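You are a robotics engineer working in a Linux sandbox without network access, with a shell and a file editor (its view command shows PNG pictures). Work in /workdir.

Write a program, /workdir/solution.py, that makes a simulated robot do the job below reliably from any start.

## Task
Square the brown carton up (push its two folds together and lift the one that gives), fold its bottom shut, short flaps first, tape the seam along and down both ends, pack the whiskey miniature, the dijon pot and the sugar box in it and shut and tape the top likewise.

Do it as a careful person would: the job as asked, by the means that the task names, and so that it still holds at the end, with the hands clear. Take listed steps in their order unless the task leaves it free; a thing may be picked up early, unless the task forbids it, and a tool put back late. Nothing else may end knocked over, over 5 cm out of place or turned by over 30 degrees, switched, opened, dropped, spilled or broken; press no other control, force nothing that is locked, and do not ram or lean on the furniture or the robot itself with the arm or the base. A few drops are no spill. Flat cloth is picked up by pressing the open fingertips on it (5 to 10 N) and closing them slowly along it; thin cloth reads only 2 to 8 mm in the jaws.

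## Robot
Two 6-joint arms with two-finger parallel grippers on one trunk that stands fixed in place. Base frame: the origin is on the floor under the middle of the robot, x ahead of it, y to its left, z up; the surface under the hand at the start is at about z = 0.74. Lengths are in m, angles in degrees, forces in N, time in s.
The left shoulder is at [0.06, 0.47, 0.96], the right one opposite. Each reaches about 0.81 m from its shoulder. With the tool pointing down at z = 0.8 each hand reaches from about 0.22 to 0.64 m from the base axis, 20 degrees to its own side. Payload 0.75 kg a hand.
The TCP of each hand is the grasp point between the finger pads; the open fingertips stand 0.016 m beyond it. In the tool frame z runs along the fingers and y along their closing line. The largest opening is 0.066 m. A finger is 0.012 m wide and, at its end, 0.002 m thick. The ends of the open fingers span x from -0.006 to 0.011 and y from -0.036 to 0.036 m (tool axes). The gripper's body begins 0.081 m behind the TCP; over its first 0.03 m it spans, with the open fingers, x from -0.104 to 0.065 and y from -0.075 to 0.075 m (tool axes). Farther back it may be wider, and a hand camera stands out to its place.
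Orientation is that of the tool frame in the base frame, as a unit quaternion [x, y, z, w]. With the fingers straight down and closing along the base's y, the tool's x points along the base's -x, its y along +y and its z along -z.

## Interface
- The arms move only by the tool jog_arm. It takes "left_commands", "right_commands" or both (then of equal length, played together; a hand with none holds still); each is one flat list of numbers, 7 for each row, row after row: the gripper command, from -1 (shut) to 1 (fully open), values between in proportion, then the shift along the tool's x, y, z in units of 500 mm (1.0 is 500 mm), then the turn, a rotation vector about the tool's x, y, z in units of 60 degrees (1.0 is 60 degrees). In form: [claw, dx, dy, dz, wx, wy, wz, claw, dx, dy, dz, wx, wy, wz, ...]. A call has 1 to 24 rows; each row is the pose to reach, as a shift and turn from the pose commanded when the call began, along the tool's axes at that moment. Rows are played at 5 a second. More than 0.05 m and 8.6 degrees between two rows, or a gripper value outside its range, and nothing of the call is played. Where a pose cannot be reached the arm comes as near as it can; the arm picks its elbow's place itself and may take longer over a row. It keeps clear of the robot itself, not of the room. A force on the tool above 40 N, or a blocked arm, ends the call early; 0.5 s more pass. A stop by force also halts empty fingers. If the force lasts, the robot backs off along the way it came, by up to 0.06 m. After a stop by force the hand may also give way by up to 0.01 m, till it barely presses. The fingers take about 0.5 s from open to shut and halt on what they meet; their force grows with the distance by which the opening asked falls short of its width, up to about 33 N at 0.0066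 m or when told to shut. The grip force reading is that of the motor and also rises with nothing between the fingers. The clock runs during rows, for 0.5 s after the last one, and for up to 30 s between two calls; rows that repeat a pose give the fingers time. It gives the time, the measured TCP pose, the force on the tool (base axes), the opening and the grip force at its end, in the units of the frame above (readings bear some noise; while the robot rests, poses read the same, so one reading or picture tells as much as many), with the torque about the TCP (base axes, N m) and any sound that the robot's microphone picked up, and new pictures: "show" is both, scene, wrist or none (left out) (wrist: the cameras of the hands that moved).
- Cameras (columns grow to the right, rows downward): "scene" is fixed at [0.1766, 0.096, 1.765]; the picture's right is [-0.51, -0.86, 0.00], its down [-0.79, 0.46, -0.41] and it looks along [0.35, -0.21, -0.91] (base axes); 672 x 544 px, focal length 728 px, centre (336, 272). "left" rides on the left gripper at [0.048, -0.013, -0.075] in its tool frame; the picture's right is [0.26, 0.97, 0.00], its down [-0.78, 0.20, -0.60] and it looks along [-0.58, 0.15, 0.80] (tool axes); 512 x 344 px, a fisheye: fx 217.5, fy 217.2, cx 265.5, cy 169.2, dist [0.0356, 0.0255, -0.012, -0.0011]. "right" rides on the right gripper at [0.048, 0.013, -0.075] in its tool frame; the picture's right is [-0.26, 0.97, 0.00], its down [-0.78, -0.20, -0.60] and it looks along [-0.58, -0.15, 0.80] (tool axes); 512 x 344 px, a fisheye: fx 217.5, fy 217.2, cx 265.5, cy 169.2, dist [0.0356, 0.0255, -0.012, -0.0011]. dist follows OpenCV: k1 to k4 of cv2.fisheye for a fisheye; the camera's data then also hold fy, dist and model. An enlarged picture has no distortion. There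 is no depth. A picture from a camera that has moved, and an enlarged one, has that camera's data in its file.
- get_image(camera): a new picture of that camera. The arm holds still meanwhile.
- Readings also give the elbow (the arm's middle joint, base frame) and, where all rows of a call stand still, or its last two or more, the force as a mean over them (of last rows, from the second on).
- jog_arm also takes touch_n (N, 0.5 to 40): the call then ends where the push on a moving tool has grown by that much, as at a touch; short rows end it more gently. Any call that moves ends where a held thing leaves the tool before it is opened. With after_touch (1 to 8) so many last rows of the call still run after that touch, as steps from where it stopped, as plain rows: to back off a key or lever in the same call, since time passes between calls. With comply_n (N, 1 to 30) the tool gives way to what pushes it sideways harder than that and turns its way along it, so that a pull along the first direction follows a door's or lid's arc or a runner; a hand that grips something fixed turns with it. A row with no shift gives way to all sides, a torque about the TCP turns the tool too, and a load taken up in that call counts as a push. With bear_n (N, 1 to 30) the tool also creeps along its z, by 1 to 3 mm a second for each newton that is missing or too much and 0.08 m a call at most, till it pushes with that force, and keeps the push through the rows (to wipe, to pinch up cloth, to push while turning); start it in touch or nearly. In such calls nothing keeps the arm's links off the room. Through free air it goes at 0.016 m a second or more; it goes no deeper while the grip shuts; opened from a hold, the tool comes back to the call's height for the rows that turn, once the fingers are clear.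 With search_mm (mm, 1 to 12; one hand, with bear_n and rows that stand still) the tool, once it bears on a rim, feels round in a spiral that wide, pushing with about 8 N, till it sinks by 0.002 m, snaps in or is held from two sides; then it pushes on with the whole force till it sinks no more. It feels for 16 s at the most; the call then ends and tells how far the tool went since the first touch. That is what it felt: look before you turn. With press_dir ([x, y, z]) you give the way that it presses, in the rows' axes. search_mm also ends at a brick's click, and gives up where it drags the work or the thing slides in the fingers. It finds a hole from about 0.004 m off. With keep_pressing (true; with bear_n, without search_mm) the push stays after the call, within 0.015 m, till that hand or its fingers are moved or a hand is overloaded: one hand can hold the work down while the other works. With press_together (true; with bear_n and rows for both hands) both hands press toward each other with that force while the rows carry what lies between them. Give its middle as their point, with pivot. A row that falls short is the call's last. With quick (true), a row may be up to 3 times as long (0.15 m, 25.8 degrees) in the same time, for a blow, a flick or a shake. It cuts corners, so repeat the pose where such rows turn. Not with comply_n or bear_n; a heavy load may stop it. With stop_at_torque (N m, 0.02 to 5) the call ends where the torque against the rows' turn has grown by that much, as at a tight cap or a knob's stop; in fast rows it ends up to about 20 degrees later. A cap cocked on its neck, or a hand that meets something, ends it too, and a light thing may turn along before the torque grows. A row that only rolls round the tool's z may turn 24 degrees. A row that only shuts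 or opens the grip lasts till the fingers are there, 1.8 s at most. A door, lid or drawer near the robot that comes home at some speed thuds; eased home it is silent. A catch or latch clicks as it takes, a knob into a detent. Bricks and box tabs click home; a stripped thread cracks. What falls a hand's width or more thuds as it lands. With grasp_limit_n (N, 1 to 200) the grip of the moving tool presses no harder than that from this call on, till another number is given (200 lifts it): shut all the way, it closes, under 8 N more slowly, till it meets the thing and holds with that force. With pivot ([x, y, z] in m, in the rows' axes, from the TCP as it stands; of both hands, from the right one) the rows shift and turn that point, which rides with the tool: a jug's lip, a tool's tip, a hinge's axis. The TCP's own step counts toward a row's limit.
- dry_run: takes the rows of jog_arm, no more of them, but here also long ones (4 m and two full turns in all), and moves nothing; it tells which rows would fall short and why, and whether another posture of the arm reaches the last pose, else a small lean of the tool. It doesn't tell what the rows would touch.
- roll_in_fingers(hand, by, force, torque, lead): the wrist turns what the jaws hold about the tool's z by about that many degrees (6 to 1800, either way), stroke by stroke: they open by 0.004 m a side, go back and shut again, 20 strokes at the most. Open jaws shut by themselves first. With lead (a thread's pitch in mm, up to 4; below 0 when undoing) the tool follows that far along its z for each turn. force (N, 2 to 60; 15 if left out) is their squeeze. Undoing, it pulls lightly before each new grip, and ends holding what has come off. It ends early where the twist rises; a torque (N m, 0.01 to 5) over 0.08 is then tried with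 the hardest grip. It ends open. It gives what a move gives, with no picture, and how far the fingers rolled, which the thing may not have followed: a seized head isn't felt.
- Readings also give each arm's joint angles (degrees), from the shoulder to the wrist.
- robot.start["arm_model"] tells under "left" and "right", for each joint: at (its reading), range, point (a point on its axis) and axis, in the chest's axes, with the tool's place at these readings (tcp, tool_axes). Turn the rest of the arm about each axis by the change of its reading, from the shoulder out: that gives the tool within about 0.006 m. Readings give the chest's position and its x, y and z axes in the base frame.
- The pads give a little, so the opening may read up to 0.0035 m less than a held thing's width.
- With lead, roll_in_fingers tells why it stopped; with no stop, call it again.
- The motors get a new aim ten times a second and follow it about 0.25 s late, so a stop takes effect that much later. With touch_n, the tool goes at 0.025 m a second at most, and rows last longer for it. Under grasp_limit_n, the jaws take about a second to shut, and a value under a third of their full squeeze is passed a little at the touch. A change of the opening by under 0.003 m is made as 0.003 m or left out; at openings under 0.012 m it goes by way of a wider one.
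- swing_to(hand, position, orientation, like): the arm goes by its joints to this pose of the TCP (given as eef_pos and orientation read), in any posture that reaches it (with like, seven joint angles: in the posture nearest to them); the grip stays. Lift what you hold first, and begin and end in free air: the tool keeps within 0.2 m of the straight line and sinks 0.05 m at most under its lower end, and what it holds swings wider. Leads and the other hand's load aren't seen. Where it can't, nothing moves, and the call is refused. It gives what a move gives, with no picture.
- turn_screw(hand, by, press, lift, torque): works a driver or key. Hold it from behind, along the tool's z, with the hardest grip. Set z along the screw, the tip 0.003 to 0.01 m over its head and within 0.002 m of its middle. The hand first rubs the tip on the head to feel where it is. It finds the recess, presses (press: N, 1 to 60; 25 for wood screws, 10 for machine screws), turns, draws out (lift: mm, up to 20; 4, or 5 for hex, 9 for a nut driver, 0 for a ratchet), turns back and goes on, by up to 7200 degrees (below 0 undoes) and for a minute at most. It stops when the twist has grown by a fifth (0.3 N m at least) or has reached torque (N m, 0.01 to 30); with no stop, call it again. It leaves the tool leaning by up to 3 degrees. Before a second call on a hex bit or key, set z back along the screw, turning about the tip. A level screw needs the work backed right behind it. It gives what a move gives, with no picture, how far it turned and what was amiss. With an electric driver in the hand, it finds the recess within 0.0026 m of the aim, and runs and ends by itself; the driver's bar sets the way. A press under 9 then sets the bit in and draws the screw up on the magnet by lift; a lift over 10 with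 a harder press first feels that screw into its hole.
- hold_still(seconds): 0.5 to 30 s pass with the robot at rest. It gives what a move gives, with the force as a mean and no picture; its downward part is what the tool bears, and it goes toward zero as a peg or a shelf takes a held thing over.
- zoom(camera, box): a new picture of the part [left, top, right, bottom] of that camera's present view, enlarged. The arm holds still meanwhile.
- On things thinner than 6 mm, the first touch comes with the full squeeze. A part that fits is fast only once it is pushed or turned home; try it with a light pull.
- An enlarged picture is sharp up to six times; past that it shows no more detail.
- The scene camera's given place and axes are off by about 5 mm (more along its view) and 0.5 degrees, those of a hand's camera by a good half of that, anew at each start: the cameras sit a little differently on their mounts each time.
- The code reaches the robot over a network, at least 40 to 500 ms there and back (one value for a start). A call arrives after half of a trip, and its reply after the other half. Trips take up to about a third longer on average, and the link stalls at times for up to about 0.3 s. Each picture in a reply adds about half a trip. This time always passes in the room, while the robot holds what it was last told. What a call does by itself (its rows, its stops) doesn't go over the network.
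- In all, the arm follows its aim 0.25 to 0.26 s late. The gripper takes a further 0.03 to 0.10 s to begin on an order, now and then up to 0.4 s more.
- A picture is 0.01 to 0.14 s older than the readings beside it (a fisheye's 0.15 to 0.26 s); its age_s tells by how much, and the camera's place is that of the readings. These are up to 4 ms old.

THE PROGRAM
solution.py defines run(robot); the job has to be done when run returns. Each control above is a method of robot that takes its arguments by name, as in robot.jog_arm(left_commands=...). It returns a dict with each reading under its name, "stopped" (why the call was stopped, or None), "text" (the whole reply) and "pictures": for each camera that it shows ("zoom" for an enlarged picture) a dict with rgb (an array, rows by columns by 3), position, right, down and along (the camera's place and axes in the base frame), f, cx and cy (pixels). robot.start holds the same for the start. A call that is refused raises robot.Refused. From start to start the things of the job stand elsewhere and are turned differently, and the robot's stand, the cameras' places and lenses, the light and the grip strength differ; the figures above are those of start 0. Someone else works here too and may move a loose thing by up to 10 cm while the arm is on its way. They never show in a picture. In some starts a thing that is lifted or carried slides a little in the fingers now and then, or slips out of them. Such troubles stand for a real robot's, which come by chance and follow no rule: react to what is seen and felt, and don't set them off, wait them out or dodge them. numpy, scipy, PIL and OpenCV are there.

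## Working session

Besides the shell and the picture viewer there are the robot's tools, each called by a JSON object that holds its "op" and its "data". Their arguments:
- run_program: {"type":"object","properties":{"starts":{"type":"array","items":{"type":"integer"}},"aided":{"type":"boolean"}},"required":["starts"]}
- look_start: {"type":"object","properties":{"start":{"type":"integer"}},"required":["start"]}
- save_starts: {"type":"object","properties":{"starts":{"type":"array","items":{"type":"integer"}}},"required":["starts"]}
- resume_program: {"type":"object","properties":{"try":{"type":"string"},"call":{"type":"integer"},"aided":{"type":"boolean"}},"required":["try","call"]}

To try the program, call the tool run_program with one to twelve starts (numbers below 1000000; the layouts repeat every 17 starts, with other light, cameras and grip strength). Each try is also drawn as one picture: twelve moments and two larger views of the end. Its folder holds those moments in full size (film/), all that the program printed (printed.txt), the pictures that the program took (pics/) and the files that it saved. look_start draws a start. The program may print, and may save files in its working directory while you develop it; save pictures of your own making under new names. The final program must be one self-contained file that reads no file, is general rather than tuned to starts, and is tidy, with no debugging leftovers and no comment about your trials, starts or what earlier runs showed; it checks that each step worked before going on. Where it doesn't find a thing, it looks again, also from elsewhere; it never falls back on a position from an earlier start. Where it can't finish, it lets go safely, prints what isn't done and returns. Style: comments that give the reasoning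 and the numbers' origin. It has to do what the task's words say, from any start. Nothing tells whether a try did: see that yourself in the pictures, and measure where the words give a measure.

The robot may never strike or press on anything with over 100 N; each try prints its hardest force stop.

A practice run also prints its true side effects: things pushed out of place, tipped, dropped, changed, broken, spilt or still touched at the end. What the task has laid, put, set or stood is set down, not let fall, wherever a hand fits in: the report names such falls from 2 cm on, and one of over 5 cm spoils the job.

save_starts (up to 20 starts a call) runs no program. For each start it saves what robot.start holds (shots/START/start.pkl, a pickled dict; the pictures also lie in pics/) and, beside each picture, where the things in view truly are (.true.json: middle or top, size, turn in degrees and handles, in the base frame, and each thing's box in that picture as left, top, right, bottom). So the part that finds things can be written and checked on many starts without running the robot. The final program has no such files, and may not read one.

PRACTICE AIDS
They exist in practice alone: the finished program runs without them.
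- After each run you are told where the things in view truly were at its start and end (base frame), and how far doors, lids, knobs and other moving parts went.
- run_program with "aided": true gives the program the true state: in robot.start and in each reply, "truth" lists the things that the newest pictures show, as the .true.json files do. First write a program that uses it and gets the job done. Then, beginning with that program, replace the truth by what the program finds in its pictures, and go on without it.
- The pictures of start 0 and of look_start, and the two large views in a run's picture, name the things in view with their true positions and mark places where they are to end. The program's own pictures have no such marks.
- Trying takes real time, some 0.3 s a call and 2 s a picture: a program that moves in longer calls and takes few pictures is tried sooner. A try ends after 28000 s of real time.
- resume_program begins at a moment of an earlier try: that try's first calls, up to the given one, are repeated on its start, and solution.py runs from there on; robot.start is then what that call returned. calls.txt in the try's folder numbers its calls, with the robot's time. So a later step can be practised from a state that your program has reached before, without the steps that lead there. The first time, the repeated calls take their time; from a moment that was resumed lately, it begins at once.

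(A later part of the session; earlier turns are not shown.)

{"op": "run_program", "data": {"starts": [217,218,219,220,221,222,223,224,225,226,227,228]}}

```text
start 217: the program ran to its end; ended at 1684 s after 824 calls; force stops 0; side effects: none; picture: runs/150_start217/film.png
truly, at the start (base frame, m): whiskey miniature middle [0.367, 0.146, 0.792], turned 76.0 degrees; brown carton inside top [0.482, -0.112, 0.825], turned -101.0 degrees; dijon pot middle [0.506, 0.102, 0.785], turned 24.0 degrees; sugar box middle [0.648, 0.17, 0.791], turned -173.0 degrees; brown carton front bottom flap middle [0.441, -0.104, 0.754], turned to 0.0 degrees (shut 90.0, open 0.0); brown carton left bottom flap middle [0.45, -0.075, 0.76], turned to 0.0 degrees (shut 90.0, open 0.0); brown carton back bottom flap middle [0.415, -0.241, 0.763], turned to 0.0 degrees (shut 90.0, open 0.0); grey packing board middle [0.5, -0.172, 0.746], turned -90.0 degrees; brown carton left wall middle [0.531, -0.09, 0.76], turned to 2.0 degrees (shut 90.0, open 0.0); brown carton back wall middle [0.5, -0.257, 0.763], turned to 178.0 degrees (shut 90.0, open 0.0); brown carton left top flap middle [0.612, -0.106, 0.76], turned to 0.0 degrees (shut 90.0, open 0.0); brown carton front top flap middle [0.611, -0.136, 0.754], turned to 0.0 degrees (shut 90.0, open 0.0); brown carton back top flap middle [0.585, -0.273, 0.763], turned to 0.0 degrees (shut 90.0, open 0.0)
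truly, at the end (base frame, m): brown carton middle [0.427, -0.146, 0.804], turned 176.0 degrees
truly, parts that move: brown carton front bottom flap turns from 90 (shut) to 0 (open) degrees: 0 at the start, -0.5 to 90.6 on the way, 90 at the end; brown carton left bottom flap turns from 90 (shut) to 0 (open) degrees: 0 at the start, 0 to 161.8 on the way, 91 at the end; brown carton back bottom flap turns from 90 (shut) to 0 (open) degrees: 0 at the start, 0 to 90.5 on the way, 90 at the end; brown carton left wall turns from 90 (shut) to 0 (open) degrees: 2 at the start, 2 to 135 on the way, 87.4 at the end; brown carton back wall turns from 90 (shut) to 0 (open) degrees: 178 at the start, 45 to 178 on the way, 92.6 at the end; brown carton left top flap turns from 90 (shut) to 0 (open) degrees: 0 at the start, -0.5 to 163.5 on the way, 93.2 at the end; brown carton front top flap turns from 90 (shut) to 0 (open) degrees: 0 at the start, -110.7 to 90.4 on the way, 90.2 at the end; brown carton back top flap turns from 90 (shut) to 0 (open) degrees: 0 at the start, -108.1 to 90.4 on the way, 90.2 at the end
The carton is packed and taped at both ends.

start 218: the program ran to its end; ended at 1498 s after 841 calls; force stops 0; side effects: none; picture: runs/150_start218/film.png
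truly, at the start (base frame, m): brown carton middle [0.36, -0.263, 0.754], turned -85.0 degrees; whiskey miniature middle [0.314, -0.007, 0.792], turned 22.0 degrees; brown carton inside top [0.316, -0.267, 0.825], turned -85.0 degrees; dijon pot middle [0.338, 0.137, 0.778], turned -74.0 degrees; sugar box middle [0.49, -0.057, 0.791], turned -41.0 degrees; brown carton back wall middle [0.373, -0.402, 0.763], turned to 178.0 degrees (shut 90.0, open 0.0); brown carton back bottom flap middle [0.287, -0.41, 0.763], turned to 0.0 degrees (shut 90.0, open 0.0); brown carton right wall middle [0.376, -0.432, 0.756], turned to 2.0 degrees (shut 90.0, open 0.0); brown carton right bottom flap middle [0.294, -0.44, 0.756], turned to -0.0 degrees (shut 90.0, open 0.0); brown carton back top flap middle [0.459, -0.394, 0.763], turned to 0.0 degrees (shut 90.0, open 0.0); brown carton right top flap middle [0.458, -0.424, 0.756], turned to -0.0 degrees (shut 90.0, open 0.0); red tape gun middle [0.352, -0.625, 0.781], turned 1.0 degrees; brown carton left wall middle [0.357, -0.233, 0.76], turned to 2.0 degrees (shut 90.0, open 0.0); brown carton left top flap middle [0.439, -0.225, 0.76], turned to 0.0 degrees (shut 90.0, open 0.0); grey packing board middle [0.349, -0.31, 0.746], turned -89.0 degrees; brown carton left bottom flap middle [0.275, -0.241, 0.76], turned to 0.0 degrees (shut 90.0, open 0.0)
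truly, at the end (base frame, m): brown carton middle [0.368, -0.126, 0.804], turned -174.0 degrees; red tape gun middle [0.367, -0.619, 0.781], turned 1.0 degrees
truly, parts that move: brown carton back wall turns from 90 (shut) to 0 (open) degrees: 178 at the start, 45 to 178 on the way, 92.6 at the end; brown carton back bottom flap turns from 90 (shut) to 0 (open) degrees: 0 at the start, 0 to 90.4 on the way, 90 at the end; brown carton right wall turns from 90 (shut) to 0 (open) degrees: 2 at the start, 2 to 135 on the way, 87.4 at the end; brown carton right bottom flap turns from 90 (shut) to 0 (open) degrees: -0 at the start, -0 to 159.5 on the way, 89.7 at the end; brown carton back top flap turns from 90 (shut) to 0 (open) degrees: 0 at the start, -107.1 to 90.4 on the way, 90.2 at the end; brown carton right top flap turns from 90 (shut) to 0 (open) degrees: -0 at the start, -94.1 to 110.3 on the way, 89.9 at the end; brown carton left wall turns from 90 (shut) to 0 (open) degrees: 2 at the start, 2 to 135 on the way, 87.4 at the end; brown carton left top flap turns from 90 (shut) to 0 (open) degrees: 0 at the start, -0.2 to 163.4 on the way, 90.5 at the end
The carton is packed and taped at both ends.

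start 219: the program ran to its end; ended at 1664 s after 831 calls; force stops 0; side effects: none; picture: runs/150_start219/film.png
truly, at the start (base frame, m): brown carton middle [0.37, -0.114, 0.754], turned -90.0 degrees; whiskey miniature middle [0.381, 0.102, 0.792], turned -163.0 degrees; brown carton inside top [0.325, -0.114, 0.825], turned -90.0 degrees; dijon pot middle [0.406, 0.03, 0.785], turned 80.0 degrees; sugar box middle [0.528, 0.006, 0.791], turned 3.0 degrees; brown carton left wall middle [0.37, -0.084, 0.76], turned to 2.0 degrees (shut 90.0, open 0.0); brown carton left bottom flap middle [0.288, -0.084, 0.76], turned to 0.0 degrees (shut 90.0, open 0.0); brown carton left top flap middle [0.453, -0.084, 0.76], turned to 0.0 degrees (shut 90.0, open 0.0); brown carton front bottom flap middle [0.284, -0.114, 0.754], turned to 0.0 degrees (shut 90.0, open 0.0); brown carton back bottom flap middle [0.284, -0.254, 0.763], turned to 0.0 degrees (shut 90.0, open 0.0); brown carton back wall middle [0.37, -0.254, 0.763], turned to 178.0 degrees (shut 90.0, open 0.0); brown carton front top flap middle [0.456, -0.114, 0.754], turned to 0.0 degrees (shut 90.0, open 0.0); grey packing board middle [0.395, -0.184, 0.746], turned -90.0 degrees; brown carton back top flap middle [0.457, -0.254, 0.763], turned to 0.0 degrees (shut 90.0, open 0.0); red tape gun middle [0.394, -0.499, 0.781], turned 0.0 degrees; carton leaflet middle [0.726, -0.108, 0.873], turned -89.0 degrees
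truly, at the end (base frame, m): brown carton middle [0.41, -0.136, 0.804], turned 179.0 degrees; red tape gun middle [0.408, -0.498, 0.781], turned -1.0 degrees
truly, parts that move: brown carton left wall turns from 90 (shut) to 0 (open) degrees: 2 at the start, 2 to 135 on the way, 88 at the end; brown carton left bottom flap turns from 90 (shut) to 0 (open) degrees: 0 at the start, 0 to 155 on the way, 89.7 at the end; brown carton left top flap turns from 90 (shut) to 0 (open) degrees: 0 at the start, -0.6 to 162.8 on the way, 93.4 at the end; brown carton front bottom flap turns from 90 (shut) to 0 (open) degrees: 0 at the start, -0.9 to 90.5 on the way, 90 at the end; brown carton back bottom flap turns from 90 (shut) to 0 (open) degrees: 0 at the start, 0 to 90.4 on the way, 90 at the end; brown carton back wall turns from 90 (shut) to 0 (open) degrees: 178 at the start, 45 to 178 on the way, 92 at the end; brown carton front top flap turns from 90 (shut) to 0 (open) degrees: 0 at the start, -110.5 to 90.6 on the way, 90.2 at the end; brown carton back top flap turns from 90 (shut) to 0 (open) degrees: 0 at the start, -106.1 to 90.4 on the way, 90.2 at the end
The carton is packed and taped at both ends.

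start 220: the program ran to its end; ended at 1912 s after 988 calls; force stops 0; side effects: none; picture: runs/150_start220/film.png
truly, at the start (base frame, m): brown carton middle [0.322, -0.195, 0.754], turned -90.0 degrees; whiskey miniature middle [0.315, 0.219, 0.759], turned 180.0 degrees; brown carton inside top [0.277, -0.195, 0.825], turned -90.0 degrees; dijon pot middle [0.239, -0.009, 0.785], turned 82.0 degrees; sugar box middle [0.479, -0.018, 0.791], turned -65.0 degrees; brown carton back top flap middle [0.408, -0.335, 0.763], turned to 0.0 degrees (shut 90.0, open 0.0); brown carton back wall middle [0.322, -0.335, 0.763], turned to 178.0 degrees (shut 90.0, open 0.0); red tape gun middle [0.346, -0.58, 0.781], turned 0.0 degrees; grey packing board middle [0.347, -0.265, 0.746], turned -90.0 degrees; brown carton back bottom flap middle [0.236, -0.335, 0.763], turned to 0.0 degrees (shut 90.0, open 0.0); brown carton front top flap middle [0.408, -0.195, 0.754], turned to 0.0 degrees (shut 90.0, open 0.0); brown carton left wall middle [0.322, -0.165, 0.76], turned to 2.0 degrees (shut 90.0, open 0.0); brown carton left bottom flap middle [0.24, -0.165, 0.76], turned to 0.0 degrees (shut 90.0, open 0.0); brown carton left top flap middle [0.404, -0.165, 0.76], turned to 0.0 degrees (shut 90.0, open 0.0); carton leaflet middle [0.675, -0.221, 0.873], turned -97.0 degrees; brown carton front bottom flap middle [0.236, -0.195, 0.754], turned to 0.0 degrees (shut 90.0, open 0.0)
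truly, at the end (base frame, m): brown carton middle [0.384, -0.13, 0.804], turned -176.0 degrees; red tape gun middle [0.367, -0.575, 0.781], turned 0.0 degrees
truly, parts that move: brown carton back top flap turns from 90 (shut) to 0 (open) degrees: 0 at the start, -108.1 to 90.4 on the way, 90.2 at the end; brown carton back wall turns from 90 (shut) to 0 (open) degrees: 178 at the start, 45 to 178 on the way, 92.5 at the end; brown carton back bottom flap turns from 90 (shut) to 0 (open) degrees: 0 at the start, 0 to 90.4 on the way, 90 at the end; brown carton front top flap turns from 90 (shut) to 0 (open) degrees: 0 at the start, -108.3 to 90.4 on the way, 90.2 at the end; brown carton left wall turns from 90 (shut) to 0 (open) degrees: 2 at the start, 2 to 135 on the way, 87.5 at the end; brown carton left bottom flap turns from 90 (shut) to 0 (open) degrees: 0 at the start, 0 to 158.2 on the way, 89.7 at the end; brown carton left top flap turns from 90 (shut) to 0 (open) degrees: 0 at the start, 0 to 165.3 on the way, 91.5 at the end; brown carton front bottom flap turns from 90 (shut) to 0 (open) degrees: 0 at the start, -0.1 to 90.4 on the way, 90 at the end
The carton is packed and taped at both ends.

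start 221: the program ran to its end; ended at 1663 s after 894 calls; force stops 0; side effects: none; picture: runs/150_start221/film.png
truly, at the start (base frame, m): whiskey miniature middle [0.468, 0.252, 0.759], turned 3.0 degrees; brown carton inside top [0.43, -0.153, 0.825], turned -89.0 degrees; dijon pot middle [0.45, 0.055, 0.785], turned -140.0 degrees; sugar box middle [0.632, 0.076, 0.791], turned 143.0 degrees; brown carton left bottom flap middle [0.392, -0.124, 0.76], turned to 0.0 degrees (shut 90.0, open 0.0); brown carton front bottom flap middle [0.389, -0.154, 0.754], turned to 0.0 degrees (shut 90.0, open 0.0); brown carton back bottom flap middle [0.392, -0.294, 0.763], turned to 0.0 degrees (shut 90.0, open 0.0); brown carton left wall middle [0.474, -0.122, 0.76], turned to 2.0 degrees (shut 90.0, open 0.0); brown carton back wall middle [0.478, -0.292, 0.763], turned to 178.0 degrees (shut 90.0, open 0.0); grey packing board middle [0.502, -0.222, 0.746], turned -89.0 degrees; brown carton left top flap middle [0.557, -0.121, 0.76], turned to 0.0 degrees (shut 90.0, open 0.0); brown carton front top flap middle [0.561, -0.151, 0.754], turned to 0.0 degrees (shut 90.0, open 0.0); brown carton back top flap middle [0.564, -0.291, 0.763], turned to 0.0 degrees (shut 90.0, open 0.0)
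truly, at the end (base frame, m): brown carton middle [0.425, -0.144, 0.804], turned 176.0 degrees
truly, parts that move: brown carton left bottom flap turns from 90 (shut) to 0 (open) degrees: 0 at the start, 0 to 162.6 on the way, 91 at the end; brown carton front bottom flap turns from 90 (shut) to 0 (open) degrees: 0 at the start, -0.2 to 90.5 on the way, 90 at the end; brown carton back bottom flap turns from 90 (shut) to 0 (open) degrees: 0 at the start, 0 to 90.5 on the way, 90 at the end; brown carton left wall turns from 90 (shut) to 0 (open) degrees: 2 at the start, 2 to 135 on the way, 87.4 at the end; brown carton back wall turns from 90 (shut) to 0 (open) degrees: 178 at the start, 45 to 178 on the way, 92.6 at the end; brown carton left top flap turns from 90 (shut) to 0 (open) degrees: 0 at the start, -1.2 to 160.8 on the way, 92 at the end; brown carton front top flap turns from 90 (shut) to 0 (open) degrees: 0 at the start, -108.6 to 90.4 on the way, 90.2 at the end; brown carton back top flap turns from 90 (shut) to 0 (open) degrees: 0 at the start, -100.7 to 90.4 on the way, 90.2 at the end
The carton is packed and taped at both ends.

start 222: the program ran to its end; ended at 1509 s after 796 calls; force stops 0; side effects: none; picture: runs/150_start222/film.png
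truly, at the start (base frame, m): brown carton middle [0.427, -0.073, 0.754], turned -79.0 degrees; whiskey miniature middle [0.373, 0.244, 0.792], turned -170.0 degrees; brown carton inside top [0.383, -0.081, 0.825], turned -79.0 degrees; dijon pot middle [0.385, 0.088, 0.785], turned -176.0 degrees; sugar box middle [0.597, 0.137, 0.791], turned -101.0 degrees; brown carton back bottom flap middle [0.369, -0.226, 0.763], turned to 0.0 degrees (shut 90.0, open 0.0); brown carton back wall middle [0.454, -0.21, 0.763], turned to 178.0 degrees (shut 90.0, open 0.0); grey packing board middle [0.447, -0.165, 0.746], turned -90.0 degrees; brown carton front bottom flap middle [0.342, -0.089, 0.754], turned to 0.0 degrees (shut 90.0, open 0.0); brown carton left bottom flap middle [0.34, -0.059, 0.76], turned to 0.0 degrees (shut 90.0, open 0.0); brown carton left wall middle [0.421, -0.043, 0.76], turned to 2.0 degrees (shut 90.0, open 0.0); brown carton back top flap middle [0.538, -0.194, 0.763], turned to 0.0 degrees (shut 90.0, open 0.0); brown carton front top flap middle [0.512, -0.056, 0.754], turned to 0.0 degrees (shut 90.0, open 0.0); brown carton left top flap middle [0.502, -0.028, 0.76], turned to 0.0 degrees (shut 90.0, open 0.0); red tape gun middle [0.446, -0.48, 0.781], turned 0.0 degrees; carton leaflet middle [0.762, -0.163, 0.873], turned -86.0 degrees
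truly, at the end (base frame, m): brown carton middle [0.399, -0.139, 0.804], turned 177.0 degrees
truly, parts that move: brown carton back bottom flap turns from 90 (shut) to 0 (open) degrees: 0 at the start, 0 to 90.5 on the way, 90 at the end; brown carton back wall turns from 90 (shut) to 0 (open) degrees: 178 at the start, 45 to 178 on the way, 92.6 at the end; brown carton front bottom flap turns from 90 (shut) to 0 (open) degrees: 0 at the start, -0.4 to 90.5 on the way, 90 at the end; brown carton left bottom flap turns from 90 (shut) to 0 (open) degrees: 0 at the start, 0 to 161.4 on the way, 90.3 at the end; brown carton left wall turns from 90 (shut) to 0 (open) degrees: 2 at the start, 2 to 135 on the way, 87.4 at the end; brown carton back top flap turns from 90 (shut) to 0 (open) degrees: 0 at the start, -108.1 to 90.4 on the way, 90.2 at the end; brown carton front top flap turns from 90 (shut) to 0 (open) degrees: 0 at the start, -111.3 to 90.5 on the way, 90.2 at the end; brown carton left top flap turns from 90 (shut) to 0 (open) degrees: 0 at the start, -0.3 to 162.9 on the way, 93.8 at the end
The carton is packed and taped at both ends.

start 223: the program ran to its end; ended at 1476 s after 825 calls; force stops 0; side effects: none; picture: runs/150_start223/film.png
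truly, at the start (base frame, m): brown carton middle [0.321, -0.087, 0.754], turned -90.0 degrees; whiskey miniature middle [0.225, 0.2, 0.792], turned -15.0 degrees; brown carton inside top [0.277, -0.087, 0.825], turned -90.0 degrees; dijon pot middle [0.394, 0.209, 0.785], turned -51.0 degrees; sugar box middle [0.505, 0.086, 0.791], turned -151.0 degrees; brown carton left wall middle [0.321, -0.057, 0.76], turned to 2.0 degrees (shut 90.0, open 0.0); brown carton left top flap middle [0.404, -0.056, 0.76], turned to 0.0 degrees (shut 90.0, open 0.0); brown carton front top flap middle [0.408, -0.087, 0.754], turned to 0.0 degrees (shut 90.0, open 0.0); grey packing board middle [0.347, -0.157, 0.746], turned -90.0 degrees; brown carton left bottom flap middle [0.239, -0.057, 0.76], turned to 0.0 degrees (shut 90.0, open 0.0); brown carton front bottom flap middle [0.235, -0.087, 0.754], turned to 0.0 degrees (shut 90.0, open 0.0); brown carton back wall middle [0.322, -0.227, 0.763], turned to 178.0 degrees (shut 90.0, open 0.0); brown carton back top flap middle [0.408, -0.226, 0.763], turned to 0.0 degrees (shut 90.0, open 0.0); brown carton back bottom flap middle [0.236, -0.227, 0.763], turned to 0.0 degrees (shut 90.0, open 0.0); carton leaflet middle [0.671, -0.151, 0.873], turned -88.0 degrees; red tape gun middle [0.347, -0.472, 0.781], turned 0.0 degrees
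truly, at the end (base frame, m): brown carton middle [0.378, -0.122, 0.804], turned -175.0 degrees; red tape gun middle [0.367, -0.466, 0.781], turned -1.0 degrees
truly, parts that move: brown carton left wall turns from 90 (shut) to 0 (open) degrees: 2 at the start, 2 to 135 on the way, 87.4 at the end; brown carton left top flap turns from 90 (shut) to 0 (open) degrees: 0 at the start, -0.7 to 161.3 on the way, 89.9 at the end; brown carton front top flap turns from 90 (shut) to 0 (open) degrees: 0 at the start, -108.7 to 90.4 on the way, 90.2 at the end; brown carton left bottom flap turns from 90 (shut) to 0 (open) degrees: 0 at the start, 0 to 159.5 on the way, 89.7 at the end; brown carton front bottom flap turns from 90 (shut) to 0 (open) degrees: 0 at the start, -0.6 to 90.4 on the way, 90 at the end; brown carton back wall turns from 90 (shut) to 0 (open) degrees: 178 at the start, 45 to 178 on the way, 92.6 at the end; brown carton back top flap turns from 90 (shut) to 0 (open) degrees: 0 at the start, -106.6 to 90.4 on the way, 90.2 at the end; brown carton back bottom flap turns from 90 (shut) to 0 (open) degrees: 0 at the start, 0 to 90.4 on the way, 90 at the end
The carton is packed and taped at both ends.

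start 224: the program ran to its end; ended at 1525 s after 795 calls; force stops 0; side effects: none; picture: runs/150_start224/film.png
truly, at the start (base frame, m): brown carton middle [0.431, -0.094, 0.754], turned -90.0 degrees; whiskey miniature middle [0.369, 0.152, 0.792], turned 74.0 degrees; brown carton inside top [0.386, -0.095, 0.825], turned -90.0 degrees; dijon pot middle [0.506, 0.079, 0.785], turned -57.0 degrees; sugar box middle [0.588, 0.176, 0.791], turned -79.0 degrees; brown carton front bottom flap middle [0.344, -0.095, 0.754], turned to 0.0 degrees (shut 90.0, open 0.0); brown carton left bottom flap middle [0.348, -0.065, 0.76], turned to 0.0 degrees (shut 90.0, open 0.0); brown carton back bottom flap middle [0.345, -0.235, 0.763], turned to 0.0 degrees (shut 90.0, open 0.0); brown carton left wall middle [0.431, -0.064, 0.76], turned to 2.0 degrees (shut 90.0, open 0.0); brown carton back wall middle [0.431, -0.234, 0.763], turned to 178.0 degrees (shut 90.0, open 0.0); grey packing board middle [0.456, -0.164, 0.746], turned -90.0 degrees; brown carton left top flap middle [0.513, -0.064, 0.76], turned to 0.0 degrees (shut 90.0, open 0.0); brown carton front top flap middle [0.517, -0.094, 0.754], turned to 0.0 degrees (shut 90.0, open 0.0); brown carton back top flap middle [0.518, -0.234, 0.763], turned to 0.0 degrees (shut 90.0, open 0.0); red tape gun middle [0.456, -0.479, 0.781], turned 0.0 degrees
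truly, at the end (base frame, m): brown carton middle [0.412, -0.136, 0.804], turned 177.0 degrees
truly, parts that move: brown carton front bottom flap turns from 90 (shut) to 0 (open) degrees: 0 at the start, -0.6 to 90.5 on the way, 90 at the end; brown carton left bottom flap turns from 90 (shut) to 0 (open) degrees: 0 at the start, 0 to 159 on the way, 90.2 at the end; brown carton back bottom flap turns from 90 (shut) to 0 (open) degrees: 0 at the start, 0 to 90.4 on the way, 90 at the end; brown carton left wall turns from 90 (shut) to 0 (open) degrees: 2 at the start, 2 to 135 on the way, 87.6 at the end; brown carton back wall turns from 90 (shut) to 0 (open) degrees: 178 at the start, 45 to 178 on the way, 92.4 at the end; brown carton left top flap turns from 90 (shut) to 0 (open) degrees: 0 at the start, 0 to 164.7 on the way, 92.6 at the end; brown carton front top flap turns from 90 (shut) to 0 (open) degrees: 0 at the start, -108.9 to 90.5 on the way, 89.9 at the end; brown carton back top flap turns from 90 (shut) to 0 (open) degrees: 0 at the start, -106.4 to 90.4 on the way, 90.2 at the end
The carton is packed and taped at both ends.

start 225: the program ran to its end; ended at 1573 s after 812 calls; force stops 0; side effects: none; picture: runs/150_start225/film.png
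truly, at the start (base frame, m): whiskey miniature middle [0.306, 0.244, 0.792], turned 132.0 degrees; brown carton inside top [0.385, -0.072, 0.825], turned -88.0 degrees; dijon pot middle [0.391, 0.164, 0.785], turned -27.0 degrees; sugar box middle [0.478, 0.257, 0.791], turned -148.0 degrees; brown carton left bottom flap middle [0.346, -0.043, 0.76], turned to 0.0 degrees (shut 90.0, open 0.0); brown carton front bottom flap middle [0.343, -0.073, 0.754], turned to 0.0 degrees (shut 90.0, open 0.0); brown carton left wall middle [0.429, -0.04, 0.76], turned to 2.0 degrees (shut 90.0, open 0.0); grey packing board middle [0.397, -0.115, 0.746], turned -90.0 degrees; brown carton back bottom flap middle [0.348, -0.213, 0.763], turned to 0.0 degrees (shut 90.0, open 0.0); brown carton back wall middle [0.435, -0.21, 0.763], turned to 178.0 degrees (shut 90.0, open 0.0); brown carton left top flap middle [0.511, -0.037, 0.76], turned to 0.0 degrees (shut 90.0, open 0.0); brown carton front top flap middle [0.516, -0.067, 0.754], turned to 0.0 degrees (shut 90.0, open 0.0); brown carton back top flap middle [0.521, -0.207, 0.763], turned to 0.0 degrees (shut 90.0, open 0.0); carton leaflet middle [0.726, -0.091, 0.873], turned -96.0 degrees; red tape gun middle [0.396, -0.43, 0.781], turned 0.0 degrees
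truly, at the end (base frame, m): brown carton middle [0.397, -0.136, 0.804], turned 175.0 degrees
truly, parts that move: brown carton left bottom flap turns from 90 (shut) to 0 (open) degrees: 0 at the start, 0 to 155.2 on the way, 89.7 at the end; brown carton front bottom flap turns from 90 (shut) to 0 (open) degrees: 0 at the start, 0 to 90.6 on the way, 90 at the end; brown carton left wall turns from 90 (shut) to 0 (open) degrees: 2 at the start, 2 to 135 on the way, 87.6 at the end; brown carton back bottom flap turns from 90 (shut) to 0 (open) degrees: 0 at the start, 0 to 90.5 on the way, 90 at the end; brown carton back wall turns from 90 (shut) to 0 (open) degrees: 178 at the start, 45 to 178 on the way, 92.4 at the end; brown carton left top flap turns from 90 (shut) to 0 (open) degrees: 0 at the start, -0.3 to 165.9 on the way, 91.8 at the end; brown carton front top flap turns from 90 (shut) to 0 (open) degrees: 0 at the start, -110.5 to 90.4 on the way, 90.2 at the end; brown carton back top flap turns from 90 (shut) to 0 (open) degrees: 0 at the start, -108.1 to 90.4 on the way, 90.2 at the end
The carton is packed and taped at both ends.

start 226: the program ran to its end; ended at 1492 s after 835 calls; force stops 0; side effects: none; picture: runs/150_start226/film.png
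truly, at the start (base frame, m): brown carton middle [0.472, -0.029, 0.754], turned -90.0 degrees; whiskey miniature middle [0.428, 0.197, 0.792], turned 85.0 degrees; brown carton inside top [0.428, -0.029, 0.825], turned -90.0 degrees; dijon pot middle [0.527, 0.251, 0.785], turned -83.0 degrees; sugar box middle [0.621, 0.118, 0.791], turned 100.0 degrees; brown carton back bottom flap middle [0.385, -0.169, 0.763], turned to 0.0 degrees (shut 90.0, open 0.0); brown carton front bottom flap middle [0.386, -0.029, 0.754], turned to 0.0 degrees (shut 90.0, open 0.0); brown carton left bottom flap middle [0.39, 0.001, 0.76], turned to 0.0 degrees (shut 90.0, open 0.0); brown carton back wall middle [0.472, -0.169, 0.763], turned to 178.0 degrees (shut 90.0, open 0.0); brown carton left wall middle [0.472, 0.001, 0.76], turned to 2.0 degrees (shut 90.0, open 0.0); grey packing board middle [0.497, -0.099, 0.746], turned -90.0 degrees; brown carton back top flap middle [0.558, -0.17, 0.763], turned to 0.0 degrees (shut 90.0, open 0.0); brown carton left top flap middle [0.555, 0.0, 0.76], turned to 0.0 degrees (shut 90.0, open 0.0); brown carton front top flap middle [0.559, -0.03, 0.754], turned to 0.0 degrees (shut 90.0, open 0.0); red tape gun middle [0.494, -0.414, 0.781], turned 0.0 degrees
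truly, at the end (base frame, m): brown carton middle [0.422, -0.145, 0.804], turned 177.0 degrees
truly, parts that move: brown carton back bottom flap turns from 90 (shut) to 0 (open) degrees: 0 at the start, 0 to 90.4 on the way, 90 at the end; brown carton front bottom flap turns from 90 (shut) to 0 (open) degrees: 0 at the start, -0.1 to 90.4 on the way, 90 at the end; brown carton left bottom flap turns from 90 (shut) to 0 (open) degrees: 0 at the start, 0 to 165.2 on the way, 90.2 at the end; brown carton back wall turns from 90 (shut) to 0 (open) degrees: 178 at the start, 45 to 178 on the way, 92.6 at the end; brown carton left wall turns from 90 (shut) to 0 (open) degrees: 2 at the start, 2 to 135 on the way, 87.4 at the end; brown carton back top flap turns from 90 (shut) to 0 (open) degrees: 0 at the start, -112.2 to 90.4 on the way, 90.2 at the end; brown carton left top flap turns from 90 (shut) to 0 (open) degrees: 0 at the start, -0.2 to 167 on the way, 90.6 at the end; brown carton front top flap turns from 90 (shut) to 0 (open) degrees: 0 at the start, -109.4 to 90.4 on the way, 90.2 at the end
The carton is packed and taped at both ends.

start 227: the program ran to its end; ended at 3733 s after 1843 calls; force stops 0; side effects: none; picture: runs/150_start227/film.png
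truly, at the start (base frame, m): brown carton middle [0.403, -0.232, 0.754], turned -91.0 degrees; whiskey miniature middle [0.273, -0.007, 0.792], turned -127.0 degrees; brown carton inside top [0.358, -0.231, 0.825], turned -91.0 degrees; dijon pot middle [0.397, 0.154, 0.785], turned 68.0 degrees; sugar box middle [0.425, -0.04, 0.791], turned 97.0 degrees; brown carton back wall middle [0.4, -0.372, 0.763], turned to 178.0 degrees (shut 90.0, open 0.0); brown carton right wall middle [0.4, -0.402, 0.756], turned to 2.0 degrees (shut 90.0, open 0.0); brown carton back top flap middle [0.487, -0.373, 0.763], turned to 0.0 degrees (shut 90.0, open 0.0); brown carton back bottom flap middle [0.314, -0.37, 0.763], turned to 0.0 degrees (shut 90.0, open 0.0); brown carton right top flap middle [0.482, -0.403, 0.756], turned to -0.0 degrees (shut 90.0, open 0.0); brown carton right bottom flap middle [0.318, -0.4, 0.756], turned to -0.0 degrees (shut 90.0, open 0.0); red tape gun middle [0.346, -0.553, 0.781], turned -1.0 degrees; brown carton left bottom flap middle [0.321, -0.2, 0.76], turned to 0.0 degrees (shut 90.0, open 0.0); brown carton left wall middle [0.403, -0.202, 0.76], turned to 2.0 degrees (shut 90.0, open 0.0); grey packing board middle [0.352, -0.238, 0.746], turned -91.0 degrees; brown carton front bottom flap middle [0.316, -0.23, 0.754], turned to 0.0 degrees (shut 90.0, open 0.0)
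truly, at the end (base frame, m): brown carton middle [0.402, -0.125, 0.804], turned -169.0 degrees; red tape gun middle [0.372, -0.548, 0.781], turned -1.0 degrees
truly, parts that move: brown carton back wall turns from 90 (shut) to 0 (open) degrees: 178 at the start, 45 to 178 on the way, 92.5 at the end; brown carton right wall turns from 90 (shut) to 0 (open) degrees: 2 at the start, 2 to 135 on the way, 87.5 at the end; brown carton back top flap turns from 90 (shut) to 0 (open) degrees: 0 at the start, -107 to 90.4 on the way, 90.2 at the end; brown carton back bottom flap turns from 90 (shut) to 0 (open) degrees: 0 at the start, 0 to 90.4 on the way, 90 at the end; brown carton right top flap turns from 90 (shut) to 0 (open) degrees: -0 at the start, -96.4 to 110.2 on the way, 89.8 at the end; brown carton right bottom flap turns from 90 (shut) to 0 (open) degrees: -0 at the start, -0 to 159.8 on the way, 89.7 at the end; brown carton left bottom flap turns from 90 (shut) to 0 (open) degrees: 0 at the start, 0 to 156.7 on the way, 89.7 at the end; brown carton left wall turns from 90 (shut) to 0 (open) degrees: 2 at the start, 2 to 135 on the way, 87.5 at the end
Trouble with taping the top: the tape does not stick all along.
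The carton is packed and taped at both ends.

start 228: the program ran to its end; ended at 1602 s after 896 calls; force stops 0; side effects: none; picture: runs/150_start228/film.png
truly, at the start (base frame, m): brown carton middle [0.372, -0.195, 0.754], turned -90.0 degrees; whiskey miniature middle [0.413, 0.083, 0.792], turned -80.0 degrees; brown carton inside top [0.327, -0.195, 0.825], turned -90.0 degrees; dijon pot middle [0.268, 0.078, 0.785], turned -80.0 degrees; sugar box middle [0.512, 0.064, 0.791], turned 2.0 degrees; brown carton back top flap middle [0.458, -0.335, 0.763], turned to 0.0 degrees (shut 90.0, open 0.0); brown carton back wall middle [0.372, -0.335, 0.763], turned to 178.0 degrees (shut 90.0, open 0.0); grey packing board middle [0.397, -0.265, 0.746], turned -90.0 degrees; brown carton back bottom flap middle [0.286, -0.335, 0.763], turned to 0.0 degrees (shut 90.0, open 0.0); brown carton front top flap middle [0.458, -0.195, 0.754], turned to 0.0 degrees (shut 90.0, open 0.0); red tape gun middle [0.396, -0.58, 0.781], turned 0.0 degrees; brown carton left top flap middle [0.454, -0.165, 0.76], turned to 0.0 degrees (shut 90.0, open 0.0); brown carton left wall middle [0.372, -0.165, 0.76], turned to 2.0 degrees (shut 90.0, open 0.0); brown carton front bottom flap middle [0.286, -0.195, 0.754], turned to 0.0 degrees (shut 90.0, open 0.0); brown carton left bottom flap middle [0.29, -0.165, 0.76], turned to 0.0 degrees (shut 90.0, open 0.0); carton leaflet middle [0.724, -0.23, 0.873], turned -89.0 degrees
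truly, at the end (base frame, m): brown carton middle [0.407, -0.138, 0.804], turned 177.0 degrees; red tape gun middle [0.419, -0.576, 0.781], turned 0.0 degrees
truly, parts that move: brown carton back top flap turns from 90 (shut) to 0 (open) degrees: 0 at the start, -106.5 to 90.4 on the way, 90.2 at the end; brown carton back wall turns from 90 (shut) to 0 (open) degrees: 178 at the start, 45 to 178 on the way, 91.9 at the end; brown carton back bottom flap turns from 90 (shut) to 0 (open) degrees: 0 at the start, 0 to 90.4 on the way, 90 at the end; brown carton front top flap turns from 90 (shut) to 0 (open) degrees: 0 at the start, -109.7 to 90.5 on the way, 90.2 at the end; brown carton left top flap turns from 90 (shut) to 0 (open) degrees: 0 at the start, -0.4 to 161.1 on the way, 90.5 at the end; brown carton left wall turns from 90 (shut) to 0 (open) degrees: 2 at the start, 2 to 135 on the way, 88.1 at the end; brown carton front bottom flap turns from 90 (shut) to 0 (open) degrees: 0 at the start, -0.4 to 90.5 on the way, 90 at the end; brown carton left bottom flap turns from 90 (shut) to 0 (open) degrees: 0 at the start, 0 to 164.4 on the way, 91.1 at the end
The carton is packed and taped at both ends.
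```

```bash
cd /workdir && ls runs | tail -20 && cat dev/ends.py && diff solution.py final_b.py && echo same
```

```text
142_start211
143_start211
144_start118
145_start118
146_start118
147_start118
148_start118
149_start118
150_start217
150_start218
150_start219
150_start220
150_start221
150_start222
150_start223
150_start224
150_start225
150_start226
150_start227
150_start228
# ends.py out runs... : per run, near/far tape views (last accepted for bottom and top), goods inside, final scene
import sys,glob,json,os,numpy as np
from PIL import Image,ImageDraw
rows=[]
for d in sys.argv[2:]:
    P=sorted((int(os.path.basename(f).split('_')[0]),f) for f in glob.glob(f'/workdir/runs/{d}/pics/*_right.json'))
    J=[(n,f,json.load(open(f))) for n,f in P]
    far=[i for i,(n,f,j) in enumerate(J) if n>250 and j['along'][0]<-0.05 and j['position'][0]>0.52 and j['position'][1]>-0.3 and j['position'][2]<1.07 and J[i-1][2]['position'][0]<0.3]
    ns=[J[i][0] for i in far]
    bot=[i for i in far if J[i][2]['position'][2]>0.97]; top=[i for i in far if i not in bot]
    print(d,[(J[i][0],round(J[i][2]['position'][2],2)) for i in far])
    ims=[]
    for g in (bot,top):
        if not g: ims+=[Image.new('RGB',(250,200))]*2; continue
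        for k in (g[-1]-1,g[-1]): ims.append(Image.open(J[k][1][:-4]+'png').crop((120,0,420,240)).resize((250,200)))
    f=sorted(glob.glob(f'/workdir/runs/{d}/film/*.png'))[-1]
    ims.append(Image.open(f).convert('RGB').resize((250,200)))
    ImageDraw.Draw(ims[0]).text((2,2),d,fill=(255,255,0)); rows.append(ims)
W=Image.new('RGB',(1250,200*len(rows)))
for r,ims in enumerate(rows):
    for c,im in enumerate(ims): W.paste(im,(250*c,200*r))
W.save(sys.argv[1])
same
```

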